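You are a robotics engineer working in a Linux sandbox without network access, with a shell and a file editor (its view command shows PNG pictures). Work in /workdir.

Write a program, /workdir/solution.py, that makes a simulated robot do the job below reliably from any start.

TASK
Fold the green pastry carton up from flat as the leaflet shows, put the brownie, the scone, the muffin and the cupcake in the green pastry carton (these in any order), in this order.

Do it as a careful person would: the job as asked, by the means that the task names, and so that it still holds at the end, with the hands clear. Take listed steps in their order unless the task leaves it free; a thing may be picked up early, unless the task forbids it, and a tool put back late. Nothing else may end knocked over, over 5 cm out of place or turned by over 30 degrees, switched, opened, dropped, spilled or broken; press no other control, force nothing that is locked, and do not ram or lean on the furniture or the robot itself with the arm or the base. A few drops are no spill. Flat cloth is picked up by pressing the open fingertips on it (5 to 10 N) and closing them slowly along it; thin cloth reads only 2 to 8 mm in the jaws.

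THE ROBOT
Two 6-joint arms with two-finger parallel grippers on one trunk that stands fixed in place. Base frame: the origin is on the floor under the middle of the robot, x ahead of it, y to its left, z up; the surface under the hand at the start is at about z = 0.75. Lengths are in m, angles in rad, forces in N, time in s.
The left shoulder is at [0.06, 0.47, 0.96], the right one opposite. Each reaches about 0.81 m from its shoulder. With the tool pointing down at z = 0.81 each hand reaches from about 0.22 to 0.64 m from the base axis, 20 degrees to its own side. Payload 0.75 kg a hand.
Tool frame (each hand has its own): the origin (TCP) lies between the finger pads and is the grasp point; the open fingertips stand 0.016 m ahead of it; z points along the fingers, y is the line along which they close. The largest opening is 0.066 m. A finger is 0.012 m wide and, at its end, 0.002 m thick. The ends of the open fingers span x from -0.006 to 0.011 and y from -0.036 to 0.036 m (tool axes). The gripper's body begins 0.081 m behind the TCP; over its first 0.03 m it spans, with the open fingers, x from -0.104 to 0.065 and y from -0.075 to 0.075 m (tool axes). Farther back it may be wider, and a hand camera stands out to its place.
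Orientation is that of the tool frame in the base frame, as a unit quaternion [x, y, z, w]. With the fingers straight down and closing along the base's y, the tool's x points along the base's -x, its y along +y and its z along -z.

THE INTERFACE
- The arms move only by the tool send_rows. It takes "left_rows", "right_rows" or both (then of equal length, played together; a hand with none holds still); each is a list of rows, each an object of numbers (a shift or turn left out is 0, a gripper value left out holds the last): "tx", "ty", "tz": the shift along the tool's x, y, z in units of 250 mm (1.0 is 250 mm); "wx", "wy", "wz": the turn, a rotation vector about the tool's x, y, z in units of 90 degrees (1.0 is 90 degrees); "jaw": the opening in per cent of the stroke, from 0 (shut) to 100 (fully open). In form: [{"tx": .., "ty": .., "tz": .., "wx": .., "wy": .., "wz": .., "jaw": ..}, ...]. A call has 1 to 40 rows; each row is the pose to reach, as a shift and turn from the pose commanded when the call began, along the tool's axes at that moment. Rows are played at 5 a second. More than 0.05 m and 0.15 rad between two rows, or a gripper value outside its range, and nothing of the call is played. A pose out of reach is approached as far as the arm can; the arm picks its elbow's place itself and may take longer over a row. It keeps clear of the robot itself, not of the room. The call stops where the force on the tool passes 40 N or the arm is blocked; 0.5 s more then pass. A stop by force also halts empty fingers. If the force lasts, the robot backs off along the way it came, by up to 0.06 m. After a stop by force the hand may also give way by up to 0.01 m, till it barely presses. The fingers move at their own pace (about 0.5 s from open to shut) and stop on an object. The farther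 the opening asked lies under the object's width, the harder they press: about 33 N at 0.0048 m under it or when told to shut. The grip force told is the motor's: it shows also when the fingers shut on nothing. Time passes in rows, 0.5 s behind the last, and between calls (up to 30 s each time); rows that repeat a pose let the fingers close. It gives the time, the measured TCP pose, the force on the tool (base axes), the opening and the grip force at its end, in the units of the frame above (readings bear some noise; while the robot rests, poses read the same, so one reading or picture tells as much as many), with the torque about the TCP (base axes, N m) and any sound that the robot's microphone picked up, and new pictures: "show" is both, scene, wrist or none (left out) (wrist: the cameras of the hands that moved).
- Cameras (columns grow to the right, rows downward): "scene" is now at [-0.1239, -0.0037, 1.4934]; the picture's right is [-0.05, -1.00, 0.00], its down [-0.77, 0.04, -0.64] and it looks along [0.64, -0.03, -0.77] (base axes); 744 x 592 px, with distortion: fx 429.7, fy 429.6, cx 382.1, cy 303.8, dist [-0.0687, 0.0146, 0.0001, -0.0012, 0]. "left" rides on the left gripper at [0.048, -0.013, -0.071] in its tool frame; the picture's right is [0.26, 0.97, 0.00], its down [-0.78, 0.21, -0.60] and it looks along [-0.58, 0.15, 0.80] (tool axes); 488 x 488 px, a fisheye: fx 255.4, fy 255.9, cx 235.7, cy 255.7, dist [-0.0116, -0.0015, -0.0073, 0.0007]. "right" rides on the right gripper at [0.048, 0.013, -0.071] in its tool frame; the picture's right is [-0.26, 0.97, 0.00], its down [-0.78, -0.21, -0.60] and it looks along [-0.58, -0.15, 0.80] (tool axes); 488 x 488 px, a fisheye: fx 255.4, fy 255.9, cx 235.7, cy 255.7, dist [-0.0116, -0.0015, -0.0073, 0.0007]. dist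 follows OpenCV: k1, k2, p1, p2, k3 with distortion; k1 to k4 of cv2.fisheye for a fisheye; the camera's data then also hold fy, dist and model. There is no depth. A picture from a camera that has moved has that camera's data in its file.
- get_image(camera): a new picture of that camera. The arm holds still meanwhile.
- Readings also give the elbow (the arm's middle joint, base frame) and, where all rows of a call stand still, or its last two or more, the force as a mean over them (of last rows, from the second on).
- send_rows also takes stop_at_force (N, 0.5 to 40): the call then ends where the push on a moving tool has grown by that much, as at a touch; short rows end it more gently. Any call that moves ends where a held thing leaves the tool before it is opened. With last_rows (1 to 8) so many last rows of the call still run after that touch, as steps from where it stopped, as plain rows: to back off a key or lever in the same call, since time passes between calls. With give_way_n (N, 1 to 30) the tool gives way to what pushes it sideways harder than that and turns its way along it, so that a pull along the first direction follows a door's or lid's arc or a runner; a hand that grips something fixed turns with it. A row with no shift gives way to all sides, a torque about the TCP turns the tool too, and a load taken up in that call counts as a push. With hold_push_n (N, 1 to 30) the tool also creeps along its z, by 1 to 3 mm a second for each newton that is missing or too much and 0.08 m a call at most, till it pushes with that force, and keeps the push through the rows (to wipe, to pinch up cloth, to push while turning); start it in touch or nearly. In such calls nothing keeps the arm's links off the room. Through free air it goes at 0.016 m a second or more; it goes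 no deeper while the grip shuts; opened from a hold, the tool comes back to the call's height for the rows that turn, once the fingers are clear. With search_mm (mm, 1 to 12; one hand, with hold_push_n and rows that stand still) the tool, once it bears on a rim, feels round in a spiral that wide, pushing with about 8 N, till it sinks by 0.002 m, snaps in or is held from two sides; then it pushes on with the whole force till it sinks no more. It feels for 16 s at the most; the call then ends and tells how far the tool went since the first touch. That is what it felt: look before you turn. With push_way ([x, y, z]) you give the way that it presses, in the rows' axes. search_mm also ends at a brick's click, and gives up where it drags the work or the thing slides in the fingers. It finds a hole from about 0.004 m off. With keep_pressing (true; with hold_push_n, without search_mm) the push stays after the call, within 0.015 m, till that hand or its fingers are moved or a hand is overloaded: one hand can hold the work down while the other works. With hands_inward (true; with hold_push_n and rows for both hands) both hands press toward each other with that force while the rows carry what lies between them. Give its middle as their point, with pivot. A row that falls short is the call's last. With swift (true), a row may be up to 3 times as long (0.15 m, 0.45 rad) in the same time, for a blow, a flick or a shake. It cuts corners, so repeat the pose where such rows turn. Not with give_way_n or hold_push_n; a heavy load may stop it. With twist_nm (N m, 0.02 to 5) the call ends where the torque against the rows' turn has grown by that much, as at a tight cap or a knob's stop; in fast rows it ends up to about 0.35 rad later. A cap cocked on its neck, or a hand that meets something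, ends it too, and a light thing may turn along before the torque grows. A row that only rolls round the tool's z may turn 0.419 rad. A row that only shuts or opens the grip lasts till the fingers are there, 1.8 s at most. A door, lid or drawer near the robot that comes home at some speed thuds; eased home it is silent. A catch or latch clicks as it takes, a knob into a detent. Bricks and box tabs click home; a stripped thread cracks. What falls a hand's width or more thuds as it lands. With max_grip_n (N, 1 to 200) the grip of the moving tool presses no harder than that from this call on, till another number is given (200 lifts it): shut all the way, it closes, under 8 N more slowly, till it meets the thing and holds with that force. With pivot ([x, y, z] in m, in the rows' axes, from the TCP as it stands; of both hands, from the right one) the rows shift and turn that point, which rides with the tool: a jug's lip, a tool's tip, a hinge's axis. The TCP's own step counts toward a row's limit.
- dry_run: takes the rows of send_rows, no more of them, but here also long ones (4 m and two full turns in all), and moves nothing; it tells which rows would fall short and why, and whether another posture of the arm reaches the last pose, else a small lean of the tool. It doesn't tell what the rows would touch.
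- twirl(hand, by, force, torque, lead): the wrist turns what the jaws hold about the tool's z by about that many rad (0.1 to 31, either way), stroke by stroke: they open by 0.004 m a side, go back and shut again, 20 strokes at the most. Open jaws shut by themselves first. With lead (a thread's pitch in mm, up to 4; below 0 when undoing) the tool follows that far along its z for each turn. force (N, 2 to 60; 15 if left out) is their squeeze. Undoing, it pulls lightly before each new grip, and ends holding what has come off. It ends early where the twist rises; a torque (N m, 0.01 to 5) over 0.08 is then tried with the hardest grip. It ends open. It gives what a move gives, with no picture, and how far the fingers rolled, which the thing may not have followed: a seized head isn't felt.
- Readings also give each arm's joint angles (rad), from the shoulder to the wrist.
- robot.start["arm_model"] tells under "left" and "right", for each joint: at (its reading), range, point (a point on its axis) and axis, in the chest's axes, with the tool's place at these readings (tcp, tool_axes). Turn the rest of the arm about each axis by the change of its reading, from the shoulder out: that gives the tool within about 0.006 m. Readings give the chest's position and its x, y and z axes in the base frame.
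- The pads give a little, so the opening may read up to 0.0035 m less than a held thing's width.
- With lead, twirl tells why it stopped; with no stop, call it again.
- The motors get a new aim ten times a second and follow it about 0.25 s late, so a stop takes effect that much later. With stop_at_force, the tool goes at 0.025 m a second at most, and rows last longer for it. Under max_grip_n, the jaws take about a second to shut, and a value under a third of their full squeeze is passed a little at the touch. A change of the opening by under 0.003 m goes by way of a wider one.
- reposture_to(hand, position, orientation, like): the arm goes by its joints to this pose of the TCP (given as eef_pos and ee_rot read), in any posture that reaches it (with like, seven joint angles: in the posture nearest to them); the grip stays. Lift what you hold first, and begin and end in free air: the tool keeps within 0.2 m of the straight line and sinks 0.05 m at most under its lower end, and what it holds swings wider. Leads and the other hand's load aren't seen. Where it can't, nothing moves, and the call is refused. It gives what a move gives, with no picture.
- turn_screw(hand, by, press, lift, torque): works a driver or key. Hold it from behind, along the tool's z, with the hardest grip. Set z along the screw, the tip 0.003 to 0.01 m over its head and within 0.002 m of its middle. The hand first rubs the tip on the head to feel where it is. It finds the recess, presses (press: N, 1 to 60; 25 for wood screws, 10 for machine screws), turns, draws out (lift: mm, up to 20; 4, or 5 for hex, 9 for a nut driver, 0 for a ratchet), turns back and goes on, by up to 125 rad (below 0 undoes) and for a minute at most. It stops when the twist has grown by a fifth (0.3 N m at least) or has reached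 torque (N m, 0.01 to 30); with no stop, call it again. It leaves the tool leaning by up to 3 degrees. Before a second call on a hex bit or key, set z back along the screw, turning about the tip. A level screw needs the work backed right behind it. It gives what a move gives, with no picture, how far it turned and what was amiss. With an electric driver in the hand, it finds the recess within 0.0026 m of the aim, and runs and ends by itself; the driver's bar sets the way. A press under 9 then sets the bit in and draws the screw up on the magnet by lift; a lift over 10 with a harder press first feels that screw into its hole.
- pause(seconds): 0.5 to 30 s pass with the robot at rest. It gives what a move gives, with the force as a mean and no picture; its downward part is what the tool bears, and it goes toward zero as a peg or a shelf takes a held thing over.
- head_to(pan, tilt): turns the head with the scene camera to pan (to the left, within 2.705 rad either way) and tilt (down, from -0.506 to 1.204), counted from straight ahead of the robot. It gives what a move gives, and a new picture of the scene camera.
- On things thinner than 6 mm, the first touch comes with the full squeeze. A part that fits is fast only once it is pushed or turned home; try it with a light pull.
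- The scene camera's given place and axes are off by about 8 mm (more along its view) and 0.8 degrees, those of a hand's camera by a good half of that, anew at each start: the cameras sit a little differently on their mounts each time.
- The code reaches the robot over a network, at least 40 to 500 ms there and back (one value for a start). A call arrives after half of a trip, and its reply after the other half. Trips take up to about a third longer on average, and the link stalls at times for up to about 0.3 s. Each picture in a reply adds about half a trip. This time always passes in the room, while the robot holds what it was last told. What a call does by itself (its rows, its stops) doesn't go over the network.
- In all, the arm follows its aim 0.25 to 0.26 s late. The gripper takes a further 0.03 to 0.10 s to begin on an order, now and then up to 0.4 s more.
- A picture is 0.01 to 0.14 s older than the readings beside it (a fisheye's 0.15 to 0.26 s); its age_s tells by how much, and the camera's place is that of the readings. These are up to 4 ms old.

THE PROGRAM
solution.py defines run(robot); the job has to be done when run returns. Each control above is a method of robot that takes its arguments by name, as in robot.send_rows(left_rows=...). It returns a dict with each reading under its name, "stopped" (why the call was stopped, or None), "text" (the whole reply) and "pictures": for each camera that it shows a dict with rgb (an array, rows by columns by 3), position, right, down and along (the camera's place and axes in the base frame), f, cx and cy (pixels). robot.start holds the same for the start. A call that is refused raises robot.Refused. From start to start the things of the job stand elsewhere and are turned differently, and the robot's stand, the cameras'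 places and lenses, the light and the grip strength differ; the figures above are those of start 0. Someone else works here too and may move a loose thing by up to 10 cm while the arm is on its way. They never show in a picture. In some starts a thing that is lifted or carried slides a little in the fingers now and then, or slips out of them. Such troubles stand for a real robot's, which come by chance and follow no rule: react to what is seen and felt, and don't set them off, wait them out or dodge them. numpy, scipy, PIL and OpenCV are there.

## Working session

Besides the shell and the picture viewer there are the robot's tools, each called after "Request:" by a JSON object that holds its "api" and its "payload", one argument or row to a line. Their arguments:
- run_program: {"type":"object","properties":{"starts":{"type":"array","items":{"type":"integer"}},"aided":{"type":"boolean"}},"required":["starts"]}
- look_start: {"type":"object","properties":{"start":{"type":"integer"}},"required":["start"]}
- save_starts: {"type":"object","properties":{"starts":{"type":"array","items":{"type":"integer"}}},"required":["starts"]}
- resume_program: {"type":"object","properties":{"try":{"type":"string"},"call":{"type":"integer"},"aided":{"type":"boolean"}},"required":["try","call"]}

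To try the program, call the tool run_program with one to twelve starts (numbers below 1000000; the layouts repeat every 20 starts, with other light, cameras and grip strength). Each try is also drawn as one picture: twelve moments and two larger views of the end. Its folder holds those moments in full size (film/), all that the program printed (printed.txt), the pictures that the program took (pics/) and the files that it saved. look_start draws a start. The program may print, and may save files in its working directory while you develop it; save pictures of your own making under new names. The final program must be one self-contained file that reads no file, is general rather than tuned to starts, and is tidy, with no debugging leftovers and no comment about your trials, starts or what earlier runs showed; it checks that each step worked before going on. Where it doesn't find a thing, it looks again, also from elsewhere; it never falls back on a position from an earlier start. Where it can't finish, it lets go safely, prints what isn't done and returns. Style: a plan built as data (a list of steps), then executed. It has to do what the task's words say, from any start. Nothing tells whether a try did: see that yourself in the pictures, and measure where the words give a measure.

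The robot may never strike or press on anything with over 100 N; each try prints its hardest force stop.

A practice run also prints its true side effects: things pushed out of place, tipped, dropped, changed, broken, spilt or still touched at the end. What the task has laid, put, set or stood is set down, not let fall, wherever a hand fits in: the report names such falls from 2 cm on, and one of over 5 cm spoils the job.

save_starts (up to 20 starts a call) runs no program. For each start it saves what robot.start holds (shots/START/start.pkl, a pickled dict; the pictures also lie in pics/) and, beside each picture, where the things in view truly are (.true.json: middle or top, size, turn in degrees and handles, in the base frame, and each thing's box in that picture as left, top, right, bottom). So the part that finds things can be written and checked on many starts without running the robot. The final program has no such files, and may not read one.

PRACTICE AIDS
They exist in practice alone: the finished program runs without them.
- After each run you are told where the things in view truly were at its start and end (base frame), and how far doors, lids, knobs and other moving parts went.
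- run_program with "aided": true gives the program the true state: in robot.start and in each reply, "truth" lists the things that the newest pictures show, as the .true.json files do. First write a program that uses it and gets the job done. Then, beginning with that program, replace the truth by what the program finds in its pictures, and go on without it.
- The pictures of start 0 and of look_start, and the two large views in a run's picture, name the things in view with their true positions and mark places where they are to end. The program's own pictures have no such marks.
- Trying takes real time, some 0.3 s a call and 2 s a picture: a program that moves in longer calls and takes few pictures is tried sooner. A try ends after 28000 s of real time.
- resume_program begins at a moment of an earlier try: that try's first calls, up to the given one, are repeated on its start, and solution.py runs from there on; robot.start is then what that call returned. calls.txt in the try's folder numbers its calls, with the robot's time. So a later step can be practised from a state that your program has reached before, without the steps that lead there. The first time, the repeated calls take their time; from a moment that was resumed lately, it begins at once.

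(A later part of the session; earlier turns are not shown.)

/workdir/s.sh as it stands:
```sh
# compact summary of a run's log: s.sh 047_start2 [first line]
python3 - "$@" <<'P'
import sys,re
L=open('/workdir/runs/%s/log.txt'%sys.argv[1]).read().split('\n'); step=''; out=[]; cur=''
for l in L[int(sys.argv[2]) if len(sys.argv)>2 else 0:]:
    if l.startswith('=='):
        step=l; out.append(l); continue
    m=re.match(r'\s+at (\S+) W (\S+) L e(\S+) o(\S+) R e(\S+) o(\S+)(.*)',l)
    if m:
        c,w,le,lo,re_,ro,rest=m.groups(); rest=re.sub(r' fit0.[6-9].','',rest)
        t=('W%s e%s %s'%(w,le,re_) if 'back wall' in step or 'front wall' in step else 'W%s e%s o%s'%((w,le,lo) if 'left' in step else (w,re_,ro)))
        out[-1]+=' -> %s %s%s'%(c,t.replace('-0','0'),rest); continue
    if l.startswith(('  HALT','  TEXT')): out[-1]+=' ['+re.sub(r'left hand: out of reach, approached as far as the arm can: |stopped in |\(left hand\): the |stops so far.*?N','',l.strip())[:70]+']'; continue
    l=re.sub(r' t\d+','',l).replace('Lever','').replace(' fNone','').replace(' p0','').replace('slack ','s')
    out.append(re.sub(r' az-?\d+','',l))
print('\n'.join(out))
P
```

Request:
{"api": "run_program", "payload": {
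  "starts": [21,27,31,38],
  "aided": true
}}

```text
start 21: the program ran to its end; ended at 1194 s after 458 calls; force stops 2, the hardest at 44 N; side effects: none; picture: runs/063_start21/film.png
truly, at the start (base frame, m): green pastry carton middle [0.405, 0.247, 0.751], turned -64.0 degrees; brownie middle [0.484, -0.183, 0.767], turned -82.0 degrees; green pastry carton inside top [0.409, 0.248, 0.752], turned -64.0 degrees; scone middle [0.395, -0.195, 0.77], turned -72.0 degrees; muffin middle [0.383, -0.106, 0.776], turned -67.0 degrees; cupcake middle [0.472, -0.094, 0.78], turned -77.0 degrees; green pastry carton front wall middle [0.331, 0.211, 0.751], turned to 0.0 degrees (shut 90.0, open 0.0); green pastry carton right front ear middle [0.386, 0.099, 0.751], turned to 0.0 degrees (shut 90.0, open 0.0); green pastry carton right outer wall middle [0.458, 0.137, 0.751], turned to 0.0 degrees (shut 90.0, open 0.0); green pastry carton right wall top middle [0.468, 0.116, 0.751], turned to 0.0 degrees (shut 90.0, open 0.0); steel platter middle [0.433, -0.145, 0.755], turned -82.0 degrees; green pastry carton right inner wall middle [0.478, 0.095, 0.751], turned to 0.0 degrees (shut 90.0, open 0.0); green pastry carton back wall middle [0.479, 0.282, 0.751], turned to 0.0 degrees (shut 90.0, open 0.0); green pastry carton right back ear middle [0.532, 0.169, 0.751], turned to 0.0 degrees (shut 90.0, open 0.0); green pastry carton left front ear middle [0.279, 0.324, 0.751], turned to 0.0 degrees (shut 90.0, open 0.0); green pastry carton left outer wall middle [0.352, 0.357, 0.751], turned to 0.0 degrees (shut 90.0, open 0.0)
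truly, at the end (base frame, m): green pastry carton middle [0.357, 0.073, 0.751], turned -90.0 degrees; brownie middle [0.334, 0.029, 0.765], turned -90.0 degrees; green pastry carton inside top [0.361, 0.073, 0.752], turned -90.0 degrees; scone middle [0.389, 0.029, 0.768], turned -122.0 degrees; muffin middle [0.336, 0.116, 0.774], turned -7.0 degrees; cupcake middle [0.388, 0.116, 0.778], turned -125.0 degrees; pastry carton leaflet middle [0.43, 0.716, 0.883], turned -86.0 degrees; open cake box middle [0.624, 0.46, 0.784], turned -87.0 degrees; green pastry carton left wall top middle [0.357, 0.171, 0.793], turned to 89.6 degrees (shut 90.0, open 0.0); sponge middle [0.63, -0.32, 0.766]
truly, parts that move: green pastry carton front wall turns from 90 (shut) to 0 (open) degrees: 0 at the start, 0 to 152.4 on the way, 88.3 at the end; green pastry carton right front ear turns from 90 (shut) to 0 (open) degrees: 0 at the start, -29 to 157.1 on the way, 89.5 at the end; green pastry carton right outer wall turns from 90 (shut) to 0 (open) degrees: 0 at the start, -1.6 to 118.1 on the way, 89.4 at the end; green pastry carton right wall top turns from 90 (shut) to 0 (open) degrees: 0 at the start, -0.1 to 106.2 on the way, 88.5 at the end; green pastry carton right inner wall turns from 90 (shut) to 0 (open) degrees: 0 at the start, -0.2 to 106.5 on the way, 91.9 at the end; green pastry carton back wall turns from 90 (shut) to 0 (open) degrees: 0 at the start, 0 to 154.8 on the way, 86.5 at the end; green pastry carton right back ear turns from 90 (shut) to 0 (open) degrees: 0 at the start, -38.9 to 157.3 on the way, 89.5 at the end; green pastry carton left front ear turns from 90 (shut) to 0 (open) degrees: 0 at the start, -29.3 to 152.5 on the way, 89.5 at the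 end

start 27: the program ran to its end; ended at 1218 s after 431 calls; force stops 1, the hardest at 41 N; side effects: none; picture: runs/063_start27/film.png
truly, at the start (base frame, m): green pastry carton middle [0.377, 0.257, 0.751], turned -75.0 degrees; brownie middle [0.422, -0.161, 0.767], turned -101.0 degrees; green pastry carton inside top [0.381, 0.258, 0.752], turned -75.0 degrees; scone middle [0.334, -0.145, 0.77], turned -91.0 degrees; muffin middle [0.35, -0.056, 0.776], turned -86.0 degrees; cupcake middle [0.439, -0.073, 0.78], turned -96.0 degrees; green pastry carton front wall middle [0.298, 0.236, 0.751], turned to 0.0 degrees (shut 90.0, open 0.0); green pastry carton right outer wall middle [0.408, 0.139, 0.751], turned to 0.0 degrees (shut 90.0, open 0.0); green pastry carton right front ear middle [0.331, 0.116, 0.751], turned to 0.0 degrees (shut 90.0, open 0.0); green pastry carton right wall top middle [0.414, 0.116, 0.751], turned to 0.0 degrees (shut 90.0, open 0.0); green pastry carton back wall middle [0.457, 0.277, 0.751], turned to 0.0 degrees (shut 90.0, open 0.0); green pastry carton right inner wall middle [0.42, 0.094, 0.751], turned to 0.0 degrees (shut 90.0, open 0.0); green pastry carton right back ear middle [0.487, 0.156, 0.751], turned to 0.0 degrees (shut 90.0, open 0.0); green pastry carton left outer wall middle [0.347, 0.375, 0.751], turned to 0.0 degrees (shut 90.0, open 0.0); green pastry carton left front ear middle [0.268, 0.357, 0.751], turned to 0.0 degrees (shut 90.0, open 0.0); green pastry carton left wall top middle [0.341, 0.397, 0.751], turned to 0.0 degrees (shut 90.0, open 0.0)
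truly, at the end (base frame, m): green pastry carton middle [0.312, 0.109, 0.751], turned -91.0 degrees; brownie middle [0.288, 0.066, 0.765], turned 178.0 degrees; green pastry carton inside top [0.316, 0.109, 0.752], turned -91.0 degrees; scone middle [0.287, 0.154, 0.768], turned 160.0 degrees; muffin middle [0.348, 0.154, 0.774], turned -37.0 degrees; cupcake middle [0.34, 0.065, 0.778], turned -66.0 degrees; pastry carton leaflet middle [0.372, 0.737, 0.883], turned -85.0 degrees; open cake box middle [0.574, 0.51, 0.784], turned -87.0 degrees; green pastry carton left wall top middle [0.313, 0.208, 0.793], turned to 89.0 degrees (shut 90.0, open 0.0); green pastry carton left outer wall middle [0.313, 0.21, 0.772], turned to 89.4 degrees (shut 90.0, open 0.0); green pastry carton left inner wall middle [0.313, 0.205, 0.773], turned to 91.3 degrees (shut 90.0, open 0.0)
truly, parts that move: green pastry carton front wall turns from 90 (shut) to 0 (open) degrees: 0 at the start, -0.1 to 153 on the way, 85.5 at the end; green pastry carton right outer wall turns from 90 (shut) to 0 (open) degrees: 0 at the start, -2.9 to 119.4 on the way, 89.4 at the end; green pastry carton right front ear turns from 90 (shut) to 0 (open) degrees: 0 at the start, -38.4 to 155.1 on the way, 89.5 at the end; green pastry carton right wall top turns from 90 (shut) to 0 (open) degrees: 0 at the start, -1.2 to 108.4 on the way, 88.2 at the end; green pastry carton back wall turns from 90 (shut) to 0 (open) degrees: 0 at the start, 0 to 151.4 on the way, 89.1 at the end; green pastry carton right inner wall turns from 90 (shut) to 0 (open) degrees: 0 at the start, 0 to 105.2 on the way, 92.3 at the end; green pastry carton right back ear turns from 90 (shut) to 0 (open) degrees: 0 at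 the start, -20.8 to 154.9 on the way, 89.5 at the end; green pastry carton left outer wall turns from 90 (shut) to 0 (open) degrees: 0 at the start, -4.2 to 111.6 on the way, 89.4 at the end

start 31: the program ran to its end; ended at 300 s after 116 calls; force stops 3, the hardest at 40 N; side effects: none; picture: runs/063_start31/film.png
truly, at the start (base frame, m): green pastry carton middle [0.314, 0.277, 0.751], turned -113.0 degrees; brownie middle [0.38, -0.107, 0.767], turned -92.0 degrees; green pastry carton inside top [0.318, 0.275, 0.752], turned -113.0 degrees; scone middle [0.29, -0.103, 0.77], turned -82.0 degrees; muffin middle [0.294, -0.013, 0.776], turned -77.0 degrees; cupcake middle [0.384, -0.017, 0.78], turned -87.0 degrees; steel platter middle [0.337, -0.06, 0.755], turned -92.0 degrees; ink pad middle [0.499, -0.055, 0.757], turned -90.0 degrees; green pastry carton right back ear middle [0.34, 0.13, 0.751], turned to 0.0 degrees (shut 90.0, open 0.0); green pastry carton right inner wall middle [0.249, 0.122, 0.751], turned to 0.0 degrees (shut 90.0, open 0.0); order card middle [0.5, 0.1, 0.75], turned -88.0 degrees; green pastry carton right wall top middle [0.258, 0.143, 0.751], turned to 0.0 degrees (shut 90.0, open 0.0); marker pen middle [0.53, -0.17, 0.759], turned -2.0 degrees; green pastry carton left outer wall middle [0.361, 0.389, 0.751], turned to 0.0 degrees (shut 90.0, open 0.0); green pastry carton back wall middle [0.39, 0.245, 0.751], turned to 0.0 degrees (shut 90.0, open 0.0); green pastry carton front wall middle [0.238, 0.308, 0.751], turned to 0.0 degrees (shut 90.0, open 0.0)
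truly, at the end (base frame, m): green pastry carton middle [0.305, 0.24, 0.751], turned -117.0 degrees; brownie middle [0.382, -0.111, 0.767], turned -91.0 degrees; green pastry carton inside top [0.309, 0.238, 0.752], turned -117.0 degrees; scone middle [0.292, -0.109, 0.77], turned -82.0 degrees; muffin middle [0.294, -0.019, 0.776], turned -76.0 degrees; cupcake middle [0.384, -0.021, 0.78], turned -86.0 degrees; green pastry carton back wall middle [0.378, 0.202, 0.751], turned to 1.2 degrees (shut 90.0, open 0.0); green pastry carton right back ear middle [0.321, 0.093, 0.76], turned to 19.2 degrees (shut 90.0, open 0.0); green pastry carton right outer wall middle [0.25, 0.131, 0.751], turned to 0.3 degrees (shut 90.0, open 0.0); green pastry carton front wall middle [0.232, 0.277, 0.751], turned to 0.6 degrees (shut 90.0, open 0.0); green pastry carton right wall top middle [0.239, 0.11, 0.751], turned to 0.9 degrees (shut 90.0, open 0.0); green pastry carton left back ear middle [0.433, 0.314, 0.752], turned to 0.4 degrees (shut 90.0, open 0.0); green pastry carton left outer wall middle [0.36, 0.348, 0.751], turned to 0.1 degrees (shut 90.0, open 0.0); green pastry carton right inner wall middle [0.229, 0.09, 0.752], turned to 0.9 degrees (shut 90.0, open 0.0); green pastry carton right front ear middle [0.177, 0.165, 0.752], turned to 0.9 degrees (shut 90.0, open 0.0); green pastry carton left wall top middle [0.371, 0.369, 0.751], turned to 0.0 degrees (shut 90.0, open 0.0)
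truly, parts that move: green pastry carton right back ear turns from 90 (shut) to 0 (open) degrees: 0 at the start, 0 to 46.4 on the way, 19.2 at the end; green pastry carton right inner wall turns from 90 (shut) to 0 (open) degrees: 0 at the start, 0 to 1 on the way, 0.9 at the end; green pastry carton right wall top turns from 90 (shut) to 0 (open) degrees: 0 at the start, 0 to 1.2 on the way, 0.9 at the end; green pastry carton left outer wall turns from 90 (shut) to 0 (open) degrees: 0 at the start, 0 to 0.5 on the way, 0.1 at the end; green pastry carton back wall turns from 90 (shut) to 0 (open) degrees: 0 at the start, 0 to 16.8 on the way, 1.2 at the end; green pastry carton front wall turns from 90 (shut) to 0 (open) degrees: 0 at the start, 0 to 0.6 on the way, 0.6 at the end; green pastry carton left wall top turns from 90 (shut) to 0 (open) degrees: 0 at the start, 0 to 0 on the way, 0 at the end; green pastry carton left back ear turns from 90 (shut) to 0 (open) degrees: 0 at the start, 0 to 0.9 on the way, 0.4 at the end

start 38: the program ran to its end; ended at 430 s after 169 calls; force stops 1, the hardest at 40 N; side effects: none; picture: runs/063_start38/film.png
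truly, at the start (base frame, m): green pastry carton middle [0.44, 0.194, 0.751], turned -98.0 degrees; brownie middle [0.457, -0.173, 0.767], turned -91.0 degrees; green pastry carton inside top [0.444, 0.194, 0.752], turned -98.0 degrees; scone middle [0.367, -0.171, 0.77], turned -81.0 degrees; muffin middle [0.369, -0.081, 0.776], turned -76.0 degrees; cupcake middle [0.459, -0.083, 0.78], turned -86.0 degrees; green pastry carton front wall middle [0.359, 0.206, 0.751], turned to 0.0 degrees (shut 90.0, open 0.0); steel platter middle [0.413, -0.127, 0.755], turned -91.0 degrees; green pastry carton right front ear middle [0.342, 0.082, 0.751], turned to 0.0 degrees (shut 90.0, open 0.0); green pastry carton left front ear middle [0.378, 0.329, 0.751], turned to 0.0 degrees (shut 90.0, open 0.0); green pastry carton right outer wall middle [0.422, 0.074, 0.751], turned to 0.0 degrees (shut 90.0, open 0.0); green pastry carton left outer wall middle [0.457, 0.315, 0.751], turned to 0.0 degrees (shut 90.0, open 0.0); green pastry carton back wall middle [0.521, 0.183, 0.751], turned to 0.0 degrees (shut 90.0, open 0.0); green pastry carton right wall top middle [0.419, 0.05, 0.751], turned to 0.0 degrees (shut 90.0, open 0.0); green pastry carton left wall top middle [0.461, 0.338, 0.751], turned to 0.0 degrees (shut 90.0, open 0.0); green pastry carton right inner wall middle [0.416, 0.028, 0.751], turned to 0.0 degrees (shut 90.0, open 0.0)
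truly, at the end (base frame, m): green pastry carton middle [0.441, 0.201, 0.751], turned -87.0 degrees; brownie middle [0.457, -0.173, 0.767], turned -91.0 degrees; green pastry carton inside top [0.445, 0.201, 0.752], turned -87.0 degrees; scone middle [0.367, -0.171, 0.77], turned -81.0 degrees; muffin middle [0.369, -0.081, 0.776], turned -76.0 degrees; cupcake middle [0.459, -0.083, 0.78], turned -86.0 degrees; green pastry carton left back ear middle [0.479, 0.307, 0.779], turned to 77.9 degrees (shut 90.0, open 0.0); green pastry carton left outer wall middle [0.434, 0.323, 0.751], turned to 0.6 degrees (shut 90.0, open 0.0); green pastry carton back wall middle [0.51, 0.205, 0.771], turned to 68.0 degrees (shut 90.0, open 0.0); green pastry carton left front ear middle [0.366, 0.321, 0.77], turned to -10.6 degrees (shut 90.0, open 0.0); green pastry carton left wall top middle [0.432, 0.346, 0.751], turned to 0.2 degrees (shut 90.0, open 0.0); green pastry carton front wall middle [0.378, 0.197, 0.772], turned to 84.2 degrees (shut 90.0, open 0.0); green pastry carton left inner wall middle [0.431, 0.369, 0.752], turned to 0.3 degrees (shut 90.0, open 0.0); open cake box middle [0.628, 0.205, 0.784], turned -94.0 degrees; green pastry carton right back ear middle [0.52, 0.081, 0.768], turned to -8.1 degrees (shut 90.0, open 0.0); green pastry carton right outer wall middle [0.448, 0.079, 0.751], turned to 0.2 degrees (shut 90.0, open 0.0)
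truly, parts that move: green pastry carton front wall turns from 90 (shut) to 0 (open) degrees: 0 at the start, 0 to 152.8 on the way, 84.2 at the end; green pastry carton right front ear turns from 90 (shut) to 0 (open) degrees: 0 at the start, -30.7 to 1.2 on the way, -13.5 at the end; green pastry carton left front ear turns from 90 (shut) to 0 (open) degrees: 0 at the start, -31 to 42.6 on the way, -10.6 at the end; green pastry carton right outer wall turns from 90 (shut) to 0 (open) degrees: 0 at the start, 0 to 1.3 on the way, 0.2 at the end; green pastry carton left outer wall turns from 90 (shut) to 0 (open) degrees: 0 at the start, -6.9 to 8.5 on the way, 0.6 at the end; green pastry carton back wall turns from 90 (shut) to 0 (open) degrees: 0 at the start, 0 to 151.2 on the way, 68 at the end; green pastry carton right wall top turns from 90 (shut) to 0 (open) degrees: 0 at the start, 0 to 0.2 on the way, 0.1 at the end; green pastry carton left wall top turns from 90 (shut) to 0 (open) degrees: 0 at the start, -0.6 to 2.3 on the way, 0.2 at the end
```

```bash
cd /workdir; mkdir -p old/src_2120; cp src/*.py old/src_2120/; ls runs | tail -8; wc -l src/*.py; sh s.sh 063_start31; tail -30 runs/063_start31/printed.txt | cut -c1-250
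```

```text
062_start22
062_start23
062_start30
062_start34
063_start21
063_start27
063_start31
063_start38
   190 src/a_core.py
   202 src/b_arm.py
    62 src/c_carton.py
   185 src/d_vision.py
   234 src/d_wtrack.py
   122 src/d_xpastry.py
   155 src/dev.py
   101 src/e_room.py
   452 src/f_strokes.py
   142 src/f_xpack.py
   580 src/g_job.py
    17 src/x1.py
     9 src/x2.py
     1 src/x3.py
     2 src/xr.py
  2454 total
== find the flat carton #0 t0 real 0
 #13 calibrate left [ 0.  -0.2  0.2  0.4  0.1 -2.8] [ 2.5  5.2 -0. ] at [313.4 278.7 -23.5]
  shares 74 73 62 63 63 61 68 56 69 63
  cal [ 0.  -0.2  0.2  0.4  0.1 -2.8] [ 2.5  5.2 -0. ] carton 313.4 278.7 -23.5 true 314.0 276.6 -22.9 room 443 525 41 -1
== raise the back wall #13 t32 real 50 -> 314,279,-23 W-2/3 e1/1 1/0
 #14 (77,-98 gap5 a1 r40 p14) s46 -> 313,281,-24 W-3/3 e2/1 4/-2
 #21 (77,-98 gap5 a4 r40 p14) s47 -> 321,284,-27 W13/3 e3/1 14/-4 fit0.58 W+1=0
 #28 (61,0 gap21 a13 r37 p14) s5 [HALT row 3 force on the tool passed i] -> 321,283,-27 W10/2 e-2/1 15/-3 W+1=0
 #38 Drag(325,227,-27 ) s58 -> 328,231,-26 W0/2 e-2/1 20/0
 #42 Drag(300,247,-26 ) s71 -> 300,246,-26 W11/3 e1/1 14/0 fit0.58 W+1=0
 #46 Drag(324,226,-26 ) s60 -> 324,226,-27 W12/3 e-2/1 14/0 W+1=0 O-1=1
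 #50 (61,-121 gap21 a14 r35 p-14) s-13 [HALT out of reach] -> 323,226,-27 W12/3 e-2/1 14/1 W+1=0
 #58 (61,-121 gap21 a12 r35 p-14) s-13 [HALT out of reach] -> 323,227,-27 W10/3 e-2/1 15/1 W+1=0 O-1=-0
 #66 (61,-121 gap21 a18 r35 p-14) s-14 [HALT out of reach] -> 321,229,-27 W10/3 e-2/1 16/1 W+1=0
 #74 (61,-121 gap21 a13 r35 p-14) s-15 [HALT out of reach] -> 321,229,-28 W10/2 e-2/1 15/0 fit0.59 W+1=0
 #82 (61,-121 gap21 a13 r35 p-14) s-15 [HALT out of reach] -> 320,230,-28 W8/3 e-2/1 17/1 W+1=1
 #90 Drag(324,222,-28 ) s69 -> 322,226,-28 W1/3 e-2/1 21/1
 #94 Drag(302,246,-28 ) s71 -> 302,244,-27 W12/4 e1/1 15/1 W+1=1 O-1=0
 #98 Drag(310,244,-27 ) s61 [HALT row 7 force on the tool passed i] -> 303,243,-27 W14/4 e0/1 14/1 OFF-2,-1 W+1=1 O-1=0
 #105 Drag(311,243,-27 ) s62 [HALT row 7 force on the tool passed i] -> 303,242,-27 W14/4 e0/1 14/1 OFF-2,-1 W+1=1 O-1=0
 #112 Drag(311,242,-27 ) s62 -> 306,241,-27 W15/5 e0/1 14/1 OFF-2,-0 W+1=1 O-1=0
FAILED Unfinished('the flap does not stay up')
end #116 real 480
```

```bash
cd /workdir; sh s.sh 063_start38; tail -20 runs/063_start38/printed.txt | cut -c1-250
```

```text
== find the flat carton #0 t0 real 0
 #13 calibrate left [ 0.   0.6 -0.6  7.2  0.2 -1.6] [-5.5  8.8  4.4] at [452.6 214.   -6.3]
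  shares 74 78 69 62 65 61 74 64 64 75
  cal [ 0.   0.6 -0.6  7.2  0.2 -1.6] [-5.5  8.8  4.4] carton 452.6 214.0 -6.3 true 439.7 194.2 -8.1 room 555 480 -12 13
== raise the back wall #15 t34 real 107 -> 453,214,-6 W-2/1 e1/0 2/-1
 #16 Drag(417,214,-6 ) s81 -> 416,215,-6 W1/2 e1/0 1/1
 #20 (77,98 gap5 a1 r40 p-14) s32 -> 416,216,-6 W1/2 e8/0 1/0
 #27 (77,98 gap5 a8 r40 p-14) s32 -> 421,211,-2 W1/1 e18/0 1/0
 #35 Drag(397,211,-2 ) s92 -> 401,216,-2 W1/0 e19/0 1/4
 #39 (61,120 gap21 a11 r35 p14) s30 -> 400,216,-2 W18/0 e19/0 1/3
 #47 (61,0 gap22 a18 r37) s32 [HALT row 2 force on the tool passed i] -> 397,216,-2 W34/0 e18/0 0/2
 #58 (61,0 gap27 a34 r34 f135) s30 -> 387,216,-0 W56/-1 e19/0 0/4
 #67 (61,0 gap39 a56 r34 f154) s33 -> 381,216,1 W72/-2 e1/0 0/4
 #76 (61,0 gap45 a72 r34 f162) s34 -> 373,216,1 W81/-1 e-3/0 -6/5
 #85 (61,0 gap45 a81 r34 f164) s34 -> 366,216,1 W85/0 e-5/0 -10/4
== raise the front wall #94 t230 real 403 -> 365,215,1 W83/-4 e-4/1 -10/1 OFF1,2 W-1=0
 #95 Carry(409,215,0 1) s99 -> 407,214,0 W83/0 e-3/1 -10/1
 #100 (-77,98 gap5 a1 r40) s31 -> 413,218,4 W83/-1 e-2/17 -10/1 OFF1,2
 #107 (-61,121 gap21 a8 r35) s2 -> 414,218,4 W83/21 e-4/17 -10/1
 #115 (-61,0 gap23 a21 r37) s12 -> 415,218,4 W83/43 e-4/17 -10/1
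 #123 (-61,0 gap31 a43 r34 f142) s22 -> 429,218,2 W82/52 e-4/17 -10/1
 #132 (-61,0 gap36 a52 r34 f152) s40 -> 434,219,2 W83/73 e-4/-2 -10/0
 #141 (-61,0 gap45 a73 r34 f162) s29 -> 442,221,4 W82/81 e-4/-4 -10/-8
 #149 (-61,0 gap45 a81 r34 f164) s20 -> 449,221,4 W81/85 e-4/-10 -10/-13
== fold in the left back ear #157 t386 real 624 -> 449,222,4 W83/84 e-5/-11 o3/-1/0
 #158 EarSweep s6 -> 469,227,11 W93/75 e86/-7 o0/-2/-3 fit0.32 OFF-16,-3 W+1=68 W-1=84 -> 467,226,10 W93/74 e83/-6 o1/-2/-3 fit0.34 OFF-14,-3 W+1=68 W-1=84 -> 467,226,11 W92/77 e83/-6 o-2/-5/-5 fit0.31 OFF-14,-3 W+1=68 W-1=84 C+1=0 -> 467,227,11 W92/76 e82/-6 o-1/-2/-3 fit0.29 OFF-14,-3 W+1=68 W-1=84
FAILED Unfinished('the carton is not to be seen')
end #169 real 690
```

```bash
cd /workdir; cat src/a_core.py src/b_arm.py src/c_carton.py
```

```text
"""Folds the flat pastry carton and packs the four pastries into it.

Lengths are in mm and angles in degrees, except for joint angles (rad).
"""
import itertools
import math
import re
from collections import namedtuple
from dataclasses import dataclass, replace

import cv2
import numpy as np
from scipy.optimize import least_squares
from scipy.spatial.transform import Rotation

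# ---------------------------------------------------------------- geometry

DEG = math.pi / 180
TABLE = 750.0
EX, EY, UP = np.eye(3)
DOWN = np.diag([-1.0, 1.0, -1.0])


def sin(angle):
    return math.sin(angle * DEG)


def cos(angle):
    return math.cos(angle * DEG)


def atan2(y, x):
    return math.atan2(y, x) / DEG


def vec(*values):
    return np.array(values, float)


def heading(angle):
    return vec(cos(angle), sin(angle), 0)


def wrap(angle, period=360):
    return (angle + period / 2) % period - period / 2


def spin(vector):
    """Rotation matrix of a rotation vector (rad)."""
    return cv2.Rodrigues(np.asarray(vector, float))[0]


def spin_of(matrix):
    return Rotation.from_matrix(matrix).as_rotvec()


def turn(axis, angle):
    return spin(np.asarray(axis, float) * (angle * DEG))


class Frame:
    """A frame that lies on the table: x, y and its turn about the vertical."""

    def __init__(self, x=0.0, y=0.0, yaw=0.0):
        self.x, self.y, self.yaw = float(x), float(y), float(yaw)
        self.origin = vec(x, y, TABLE)
        self.axes = turn(UP, yaw)

    def to_base(self, points):
        return np.asarray(points, float) @ self.axes.T + self.origin

    def from_base(self, points):
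        return (np.asarray(points, float) - self.origin) @ self.axes

    def moved(self, u=0.0, v=0.0, yaw=0.0):
        return Frame(*self.to_base(vec(u, v, 0))[:2], self.yaw + yaw)


BASE = Frame()


class View:
    """A picture with its lens and the place of its camera."""

    def __init__(self, picture, place=None, axes=None):
        self.picture = picture
        self.rgb = picture["rgb"]
        self.fisheye = picture["model"] == "fisheye"
        self.focus = vec(picture["f"], picture["fy"])
        self.middle = vec(picture["cx"], picture["cy"])
        self.dist = np.asarray(picture["dist"], float)
        self.place = np.asarray(picture["position"], float) * 1000 if place is None else place
        if axes is None:
            told = np.array([picture[name] for name in ("right", "down", "along")], float).T
            axes = Rotation.from_matrix(told).as_matrix()
        self.axes = axes

    def shifted(self, change):
        """The same picture, its camera moved (mm) and turned (rad) by six numbers."""
        return View(self.picture, self.place + change[:3], spin(change[3:]) @ self.axes)

    def project(self, points):
        x, y, z = np.moveaxis((np.asarray(points, float) - self.place) @ self.axes, -1, 0)
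        k = self.dist
        if self.fisheye:
            radius = np.hypot(x, y) + 1e-9
            angle = np.arctan2(radius, z)
            s = np.minimum(angle * angle, 2.0)
            scale = angle * (1 + s * (k[0] + s * (k[1] + s * (k[2] + s * k[3])))) / radius
            x, y = x * scale, y * scale
        else:
            z = np.maximum(z, 1.0)
            a, b = x / z, y / z
            s = a * a + b * b
            scale = 1 + s * (k[0] + s * (k[1] + s * k[4]))
            x = a * scale + 2 * k[2] * a * b + k[3] * (s + 2 * a * a)
            y = b * scale + 2 * k[3] * a * b + k[2] * (s + 2 * b * b)
        return np.stack([x, y], -1) * self.focus + self.middle

    def shows(self, pixels, border=4):
        height, width = self.rgb.shape[:2]
        inside = ((pixels >= border) & (pixels < vec(width, height) - 1 - border)).all(-1)
        if self.fisheye:
            inside &= np.linalg.norm(pixels - self.middle, axis=-1) < 1.06 * self.focus[0]
        return inside


def sample(image, pixels):
    """Values of an image at an array of pixel positions."""
    flat = np.asarray(pixels, np.float32).reshape(-1, 2)
    padded = np.zeros((len(flat) // 1024 + 1, 1024, 2), np.float32)
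    padded.reshape(-1, 2)[:len(flat)] = flat
    values = cv2.remap(image, padded, None, cv2.INTER_LINEAR, borderMode=cv2.BORDER_REPLICATE)
    return values.reshape((-1,) + image.shape[2:])[:len(flat)].reshape(pixels.shape[:-1] + image.shape[2:])


# -------------------------------------------------------------- kinematics

SIDE = {"left": 1, "right": -1}
UPPER_ARM, KINK, FOREARM, HAND = math.hypot(60, 300), math.atan2(60, 300), 300.0, 200.0
FLANGE_TO_TOOL = turn(EY, -90) @ DOWN
TIP = vec(3, 0, 16)
STROKE = 66.0


def shoulder(side):
    return vec(60, 470 * SIDE[side], 960)


def chain(side, q):
    """TCP, tool axes, and a point on each joint's axis with its direction."""
    a = spin(UP * q[0])
    b = a @ spin(EY * q[1])
    c = b @ spin(EY * (q[2] - math.pi / 2))
    d = c @ spin(EX * q[3])
    e = d @ spin(EY * q[4])
    f = e @ spin(EX * q[5])
    root = shoulder(side)
    elbow = root + b @ vec(60, 0, 300)
    wrist = elbow + c[:, 0] * FOREARM
    return (wrist + f[:, 0] * HAND, f @ FLANGE_TO_TOOL, np.array([root, root, elbow, wrist, wrist, wrist]),
            np.array([UP, a[:, 1], a[:, 1], c[:, 0], d[:, 1], e[:, 0]]))


def solve(side, tcp, axes):
    """Joint angles for a pose of the TCP, or None where the arm cannot take it."""
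    w = tcp - HAND * axes[:, 2] - shoulder(side)
    span = np.linalg.norm(w)
    if not 100 < span < UPPER_ARM + FOREARM - 1:
        return None
    q1 = math.atan2(w[1], w[0])
    q2 = (math.atan2(math.hypot(w[0], w[1]), w[2]) - KINK
          - math.acos((UPPER_ARM ** 2 + span ** 2 - FOREARM ** 2) / (2 * UPPER_ARM * span)))
    q3 = math.pi + KINK - math.acos((UPPER_ARM ** 2 + FOREARM ** 2 - span ** 2) / (2 * UPPER_ARM * FOREARM))
    m = (spin(UP * q1) @ spin(EY * (q2 + q3 - math.pi / 2))).T @ axes @ FLANGE_TO_TOOL.T
    q = vec(q1, q2, q3, math.atan2(m[1, 0], -m[2, 0]), math.acos(np.clip(m[0, 0], -1, 1)), math.atan2(m[0, 1], m[0, 2]))
    return q if q[1] < 1.2 and q[2] > 0.3 and 0.15 < q[4] < 2.18 and max(abs(q[3]), abs(q[5])) < 3.03 else None


def stand_off(axes):
    """How far ahead of the robot's middle low fingertips must stay, for the hand to clear the robot's stand."""
    return np.interp(abs(axes[0, 1]), (0, 0.7), (230, 246)) + 120 * max(0, axes[0, 2]) + 80 * np.clip(axes[0, 0], 0, 0.4)


def between(start, end, step, step_turn):
    """Evenly spaced poses from just after start up to end."""
    swing = spin_of(start[1].T @ end[1])
    count = max(1, math.ceil(max(np.linalg.norm(end[0] - start[0]) / step, np.linalg.norm(swing) / step_turn)))
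    return [(start[0] + (end[0] - start[0]) * k, start[1] @ spin(swing * k)) for k in np.arange(1, count + 1) / count]


# --------------------------------------------------------------------- arm

Way = namedtuple("Way", "place axes gap push at", defaults=(None, 0.0, None))
Way.__doc__ = "Point midway between the fingertips, tool axes, opening, and a downward push (N) at a point."


class Halt(Exception):
    """A move ended early or could not be made."""


class Arm:
    """Moves the true fingertips, allowing for joint offsets, joint friction and joint softness."""

    SLACK = vec(5.5, 9.5, 7.5, 2.5, 2.0, 4.0) * 1e-3
    STIFFNESS = vec(55, 240, 227, 10.4, 40, 11) * 1e3

    def __init__(self, robot, side):
        self.robot, self.side, self.reply = robot, side, robot.start
        self.offsets, self.mount, self.tip = np.zeros(6), np.zeros(6), TIP.copy()
        self.bias, self.drift = np.zeros(6), np.zeros(6)
        self.shift = np.zeros(3)  # from where a thing is taken to be to where this arm finds it
        self.heard, self.holding, self.calibrated = "", False, False
        self.resume()

    def resume(self):
        """Goes on from where the arm stands, as the robot does after a stop."""
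        self.aim, self.jaw = self.joints, None
        self.command = (np.asarray(self.reply[self.side + "_eef_pos"], float) * 1000,
                        Rotation.from_quat(self.reply[self.side + "_ee_rot"]).as_matrix())
        self.drift = np.zeros(6)

    @property
    def joints(self):
        q, mirror = self.reply[self.side + "_joint angles"], -SIDE[self.side]
        return vec(mirror * q[0], q[1], q[3], mirror * q[4], q[5], mirror * q[6])

    @property
    def width(self):
        return self.reply[self.side + "_width"] * 1000

    @property
    def squeeze(self):
        return self.reply[self.side + "_gripper_force"]

    @property
    def force(self):
        return np.asarray(self.reply[self.side + "_contact_force"], float)

    def pose(self, frame, joints=None):
        """Fingertips and tool axes in a frame, as read or at the given joint readings."""
        tcp, axes = chain(self.side, (self.joints if joints is None else joints) + self.offsets)[:2]
        return frame.from_base(tcp + axes @ self.tip - self.shift), frame.axes.T @ axes

    def lower_finger(self, frame):
        """The lower of the two fingertips, and the direction from it to the other."""
        place, axes = self.pose(frame)
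        across = axes[:, 1] * (1 if axes[2, 1] >= 0 else -1)
        return place - across * self.width / 2, across

    def touches(self, frame, height):
        """Corrects the fingers' length, now that the lower one is known to stand at a height."""
        error = self.lower_finger(frame)[0][2] - height
        if abs(error) < 6:
            self.tip[2] = np.clip(self.tip[2] + 0.7 * error, TIP[2] - 6, TIP[2] + 6)

    def goal(self, frame):
        return self.pose(frame, self.aim)

    def joints_for(self, frame, way):
        axes = frame.axes @ way.axes
        q = solve(self.side, frame.to_base(way.place) + self.shift - axes @ self.tip, axes)
        return None if q is None else q - self.offsets

    def leeway(self, frame, way):
        """By how much a low way is within reach, also from above, and clear of the robot's stand."""
        q = self.joints_for(frame, way)
        if q is None or abs(q[5]) > 2.85:
            return -math.inf
        tcp, axes, points, _ = chain(self.side, q)
        span = max(np.linalg.norm(points[-1] + UP * rise - points[0]) for rise in (0, 60))
        return min(602 - span, (q[4] / DEG - 13) * 3, (tcp + axes @ TIP)[0] - stand_off(axes))

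    def view(self, picture, joints, offsets=None, mount=None):
        """A picture of the hand's camera, placed by the calibrated arm."""
        offsets = self.offsets if offsets is None else offsets
        mount = self.mount if mount is None else mount
        told = View(picture)
        read_tcp, read_axes = chain(self.side, joints)[:2]
        tcp, axes = chain(self.side, joints + offsets)[:2]
        seat = read_axes.T @ (told.place - read_tcp) + mount[:3]
        return View(picture, tcp + axes @ seat - self.shift, axes @ spin(mount[3:]) @ read_axes.T @ told.axes)

    def _commands(self, frame, ways):
        """The poses to command so that the arm goes through the ways and presses as they ask."""
        aim, drift, commands = self.aim, self.drift, []
        for way in ways:
            q = self.joints_for(frame, way)
            if q is None:
                raise Halt("out of reach")
            drift, aim = np.clip(drift + (q - aim) / 0.002, -1, 1), q
            share = 1 - 0.55 * min(1, abs(way.push) / 12)
            q = q - self.bias + drift * self.SLACK * vec(1, share, share, 1, 1, 1)
            if way.push:
                points, axes = chain(self.side, aim + self.offsets)[2:]
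                at = frame.to_base(way.place if way.at is None else way.at)
                q = q - way.push * np.cross(axes, at - points)[:, 2] / self.STIFFNESS
            commands.append(chain(self.side, q)[:2])
        return commands, aim, drift

    def _row(self, pose, gap):
        place, axes = self.command
        values = [*axes.T @ (pose[0] - place) / 250, *spin_of(axes.T @ pose[1]) / (math.pi / 2)]
        row = dict(zip(("tx", "ty", "tz", "wx", "wy", "wz"), map(float, values)))
        if gap is not None:
            jaw = float(np.clip(gap / STROKE * 100, 0, 100))
            jaw = 0.0 if jaw < 4.9 else jaw
            if self.jaw is None or abs(jaw - self.jaw) >= 4.9:
                self.jaw = jaw
            row["jaw"] = self.jaw
        return row

    def follow(self, frame, ways, grip=None, show=None, swift=False, **options):
        """Plays the ways, one row each. Raises Halt where the robot stops."""
        commands, aim, drift = self._commands(frame, ways)
        scale = 3 if swift else 1
        steps, last = [], self.command
        for index, (pose, way) in enumerate(zip(commands, ways)):
            steps += [(part, way.gap, index) for part in between(last, pose, 46 * scale, 0.14 * scale)]
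            last = pose
        if grip is not None:
            options["max_grip_n"] = grip
        if swift:
            options["swift"] = True
        for first in range(0, len(steps), 40):
            part = steps[first:first + 40]
            if show and first + 40 >= len(steps):
                options["show"] = show
            options[self.side + "_rows"] = [self._row(pose, gap) for pose, gap, _ in part]
            try:
                self.reply = self.robot.send_rows(**options)
            except self.robot.Refused as refusal:
                raise Halt(str(refusal))
            text = self.reply["text"]
            self.heard += " ".join(re.findall(r"heard: (.*)", text)) + " "
            stop = self.reply["stopped"] or "".join(re.findall(r"out of reach.*", text))
            if stop:
                self.resume()
                row = re.search(r"row (\d+)", stop)
                done = part[min(int(row.group(1)), len(part)) - 1][2] if row else 0
                if "left the tool" in stop and not self.holding and all(way.push < 5 for way in ways):
                    return self.follow(frame, ways[done:], grip, show, swift)
                raise Halt(stop)
            self.command = part[-1][0]
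        self.aim, self.drift = aim, drift

    def move(self, frame, place, axes=None, gap=None, step=35, hold=0, learn=True, **options):
        """Goes in a straight line, and learns how far off the joints come to rest."""
        start = self.goal(frame)
        poses = between(start, (np.asarray(place, float), start[1] if axes is None else axes), step, 0.13)
        self.follow(frame, [Way(*pose, gap) for pose in poses + poses[-1:] * hold], **options)
        if learn:
            self.learn()

    def hurry(self, frame, way, hold=0, **options):
        """Goes through free air, swiftly if the hand is empty, by way of the wrist's own range of turn."""
        start, end = self.aim, self.joints_for(frame, way)
        if end is None:
            raise Halt("out of reach")
        first = self.goal(frame)[0]
        length = max(np.linalg.norm(way.place - first) / 70, np.abs(end - start).max() / 0.36)
        count = 2 + math.ceil(length * (3.5 if self.holding else 1))
        ways = []
        for k in np.sin(np.arange(1, count + 1) / count * math.pi / 2):
            curved = Way(*self.pose(frame, start + (end - start) * k), way.gap)
            straight = curved._replace(place=first + (way.place - first) * k)
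            ways.append(curved if self.joints_for(frame, straight) is None else straight)
        self.follow(frame, ways + ways[-1:] * hold, swift=not self.holding, **options)
        self.learn()

    def learn(self):
        self.bias = self.bias + 0.6 * (self.joints - self.aim)

    def reposture(self, frame, way):
        """Goes by the joints, which also makes the commanded pose known exactly."""
        q = self.joints_for(frame, way)
        if q is None:
            raise Halt("out of reach")
        tcp, axes = chain(self.side, q)[:2]
        mirror = -SIDE[self.side]
        like = [mirror * q[0], q[1], 0.0, q[2], mirror * q[3], q[4], mirror * q[5]]
        try:
            self.reply = self.robot.reposture_to(
                hand=self.side, position=list(map(float, tcp / 1000)), like=list(map(float, like)),
                orientation=list(map(float, Rotation.from_matrix(axes).as_quat())))
        except self.robot.Refused as refusal:
            raise Halt(str(refusal))
        self.resume()
        if self.reply["stopped"]:
            raise Halt(self.reply["stopped"])
        self.aim, self.command, self.bias = q, (tcp, axes), np.zeros(6)


# ------------------------------------------------------------ carton model
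# Carton frame: u toward the back wall, v toward the left end, z up from the table.

CARD = 1.5
WALL_HINGE, EAR_HINGE, OUTER_HINGE = 61.0, 98.5, 100.8
WALL, OUTER, TOP, INNER = 42.2, 42.2, 4.6, 40.7
BACK, FRONT, LEFT, RIGHT = 1, -1, 1, -1

# A panel's outline runs counter-clockwise, as (along its hinge, away from it).
# Each side of it is a fold, a plain edge, or a cut edge that shows the card's tan flutes.
Panel = namedtuple("Panel", "parent origin along out outline sides")


def trapezium(root, tip, length):
    return [(-root, 0), (root, 0), (tip, length), (-tip, length)]


def carton_panels():
    panels = {}
    for su in (BACK, FRONT):
        panels["wall", su] = Panel(None, vec(su * WALL_HINGE, 0, CARD / 2), -su * EY, su * EX,
                                   trapezium(EAR_HINGE, EAR_HINGE, WALL - 0.5), "ffcf")
        for sv in (LEFT, RIGHT):
            way = -su * sv
            outline = [(-way * h, s) for h, s in ((2.2, 0), (41, 0), (38, 33.5), (24.5, 57.2), (6.8, 57.2), (1.8, 53))]
            panels["ear", su, sv] = Panel(
                ("wall", su), vec(way * EAR_HINGE, 0, 0), -way * EY, way * EX,
                outline if way < 0 else [outline[1], outline[0]] + outline[:1:-1], "fccccc")
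    for sv in (LEFT, RIGHT):
        panels["outer", sv] = Panel(None, vec(0, sv * OUTER_HINGE, CARD / 2), sv * EX, sv * EY,
                                    trapezium(61.7, 61.7, OUTER), "fpfp")
        panels["top", sv] = Panel(("outer", sv), vec(0, OUTER, 0), EX, EY, trapezium(59, 59, TOP), "fpfp")
        panels["inner", sv] = Panel(("top", sv), vec(0, TOP, 0), EX, EY, trapezium(59, 56, INNER), "fpcp")
    return panels


PANELS = carton_panels()
HINGE = {name: index for index, name in enumerate(PANELS)}
FINISHED = vec(*[89 if name[0] == "wall" else 90 for name in PANELS])
SLOTS = [[(su * a, sv * b) for a, b in ((19.5, 94.1), (19.5, 98.2), (45.2, 98.2), (45.2, 94.1))][::su * sv]
         for su in (1, -1) for sv in (1, -1)]


def panel_poses(angles):
    """Origin and axes (along, out, inner side) of each panel, for an array of sets of hinge angles."""
    angles = np.atleast_2d(angles) * DEG
    poses = {None: (np.zeros((len(angles), 3)), np.broadcast_to(np.eye(3), (len(angles), 3, 3)))}
    for (name, panel), angle in zip(PANELS.items(), angles.T):
        origin, axes = poses[panel.parent]
        c, s = np.cos(angle)[:, None], np.sin(angle)[:, None]
        own = np.stack([panel.along + 0 * c, c * panel.out + s * UP, c * UP - s * panel.out], -1)
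        poses[name] = origin + axes @ panel.origin, axes @ own
    return poses



def panel_corners(angles):
    """The corners of all panels at one set of hinge angles."""
    poses = panel_poses(angles)
    return np.concatenate([poses[name][0] + np.array(panel.outline) @ poses[name][1][0, :, :2].T
                           for name, panel in PANELS.items()])
```

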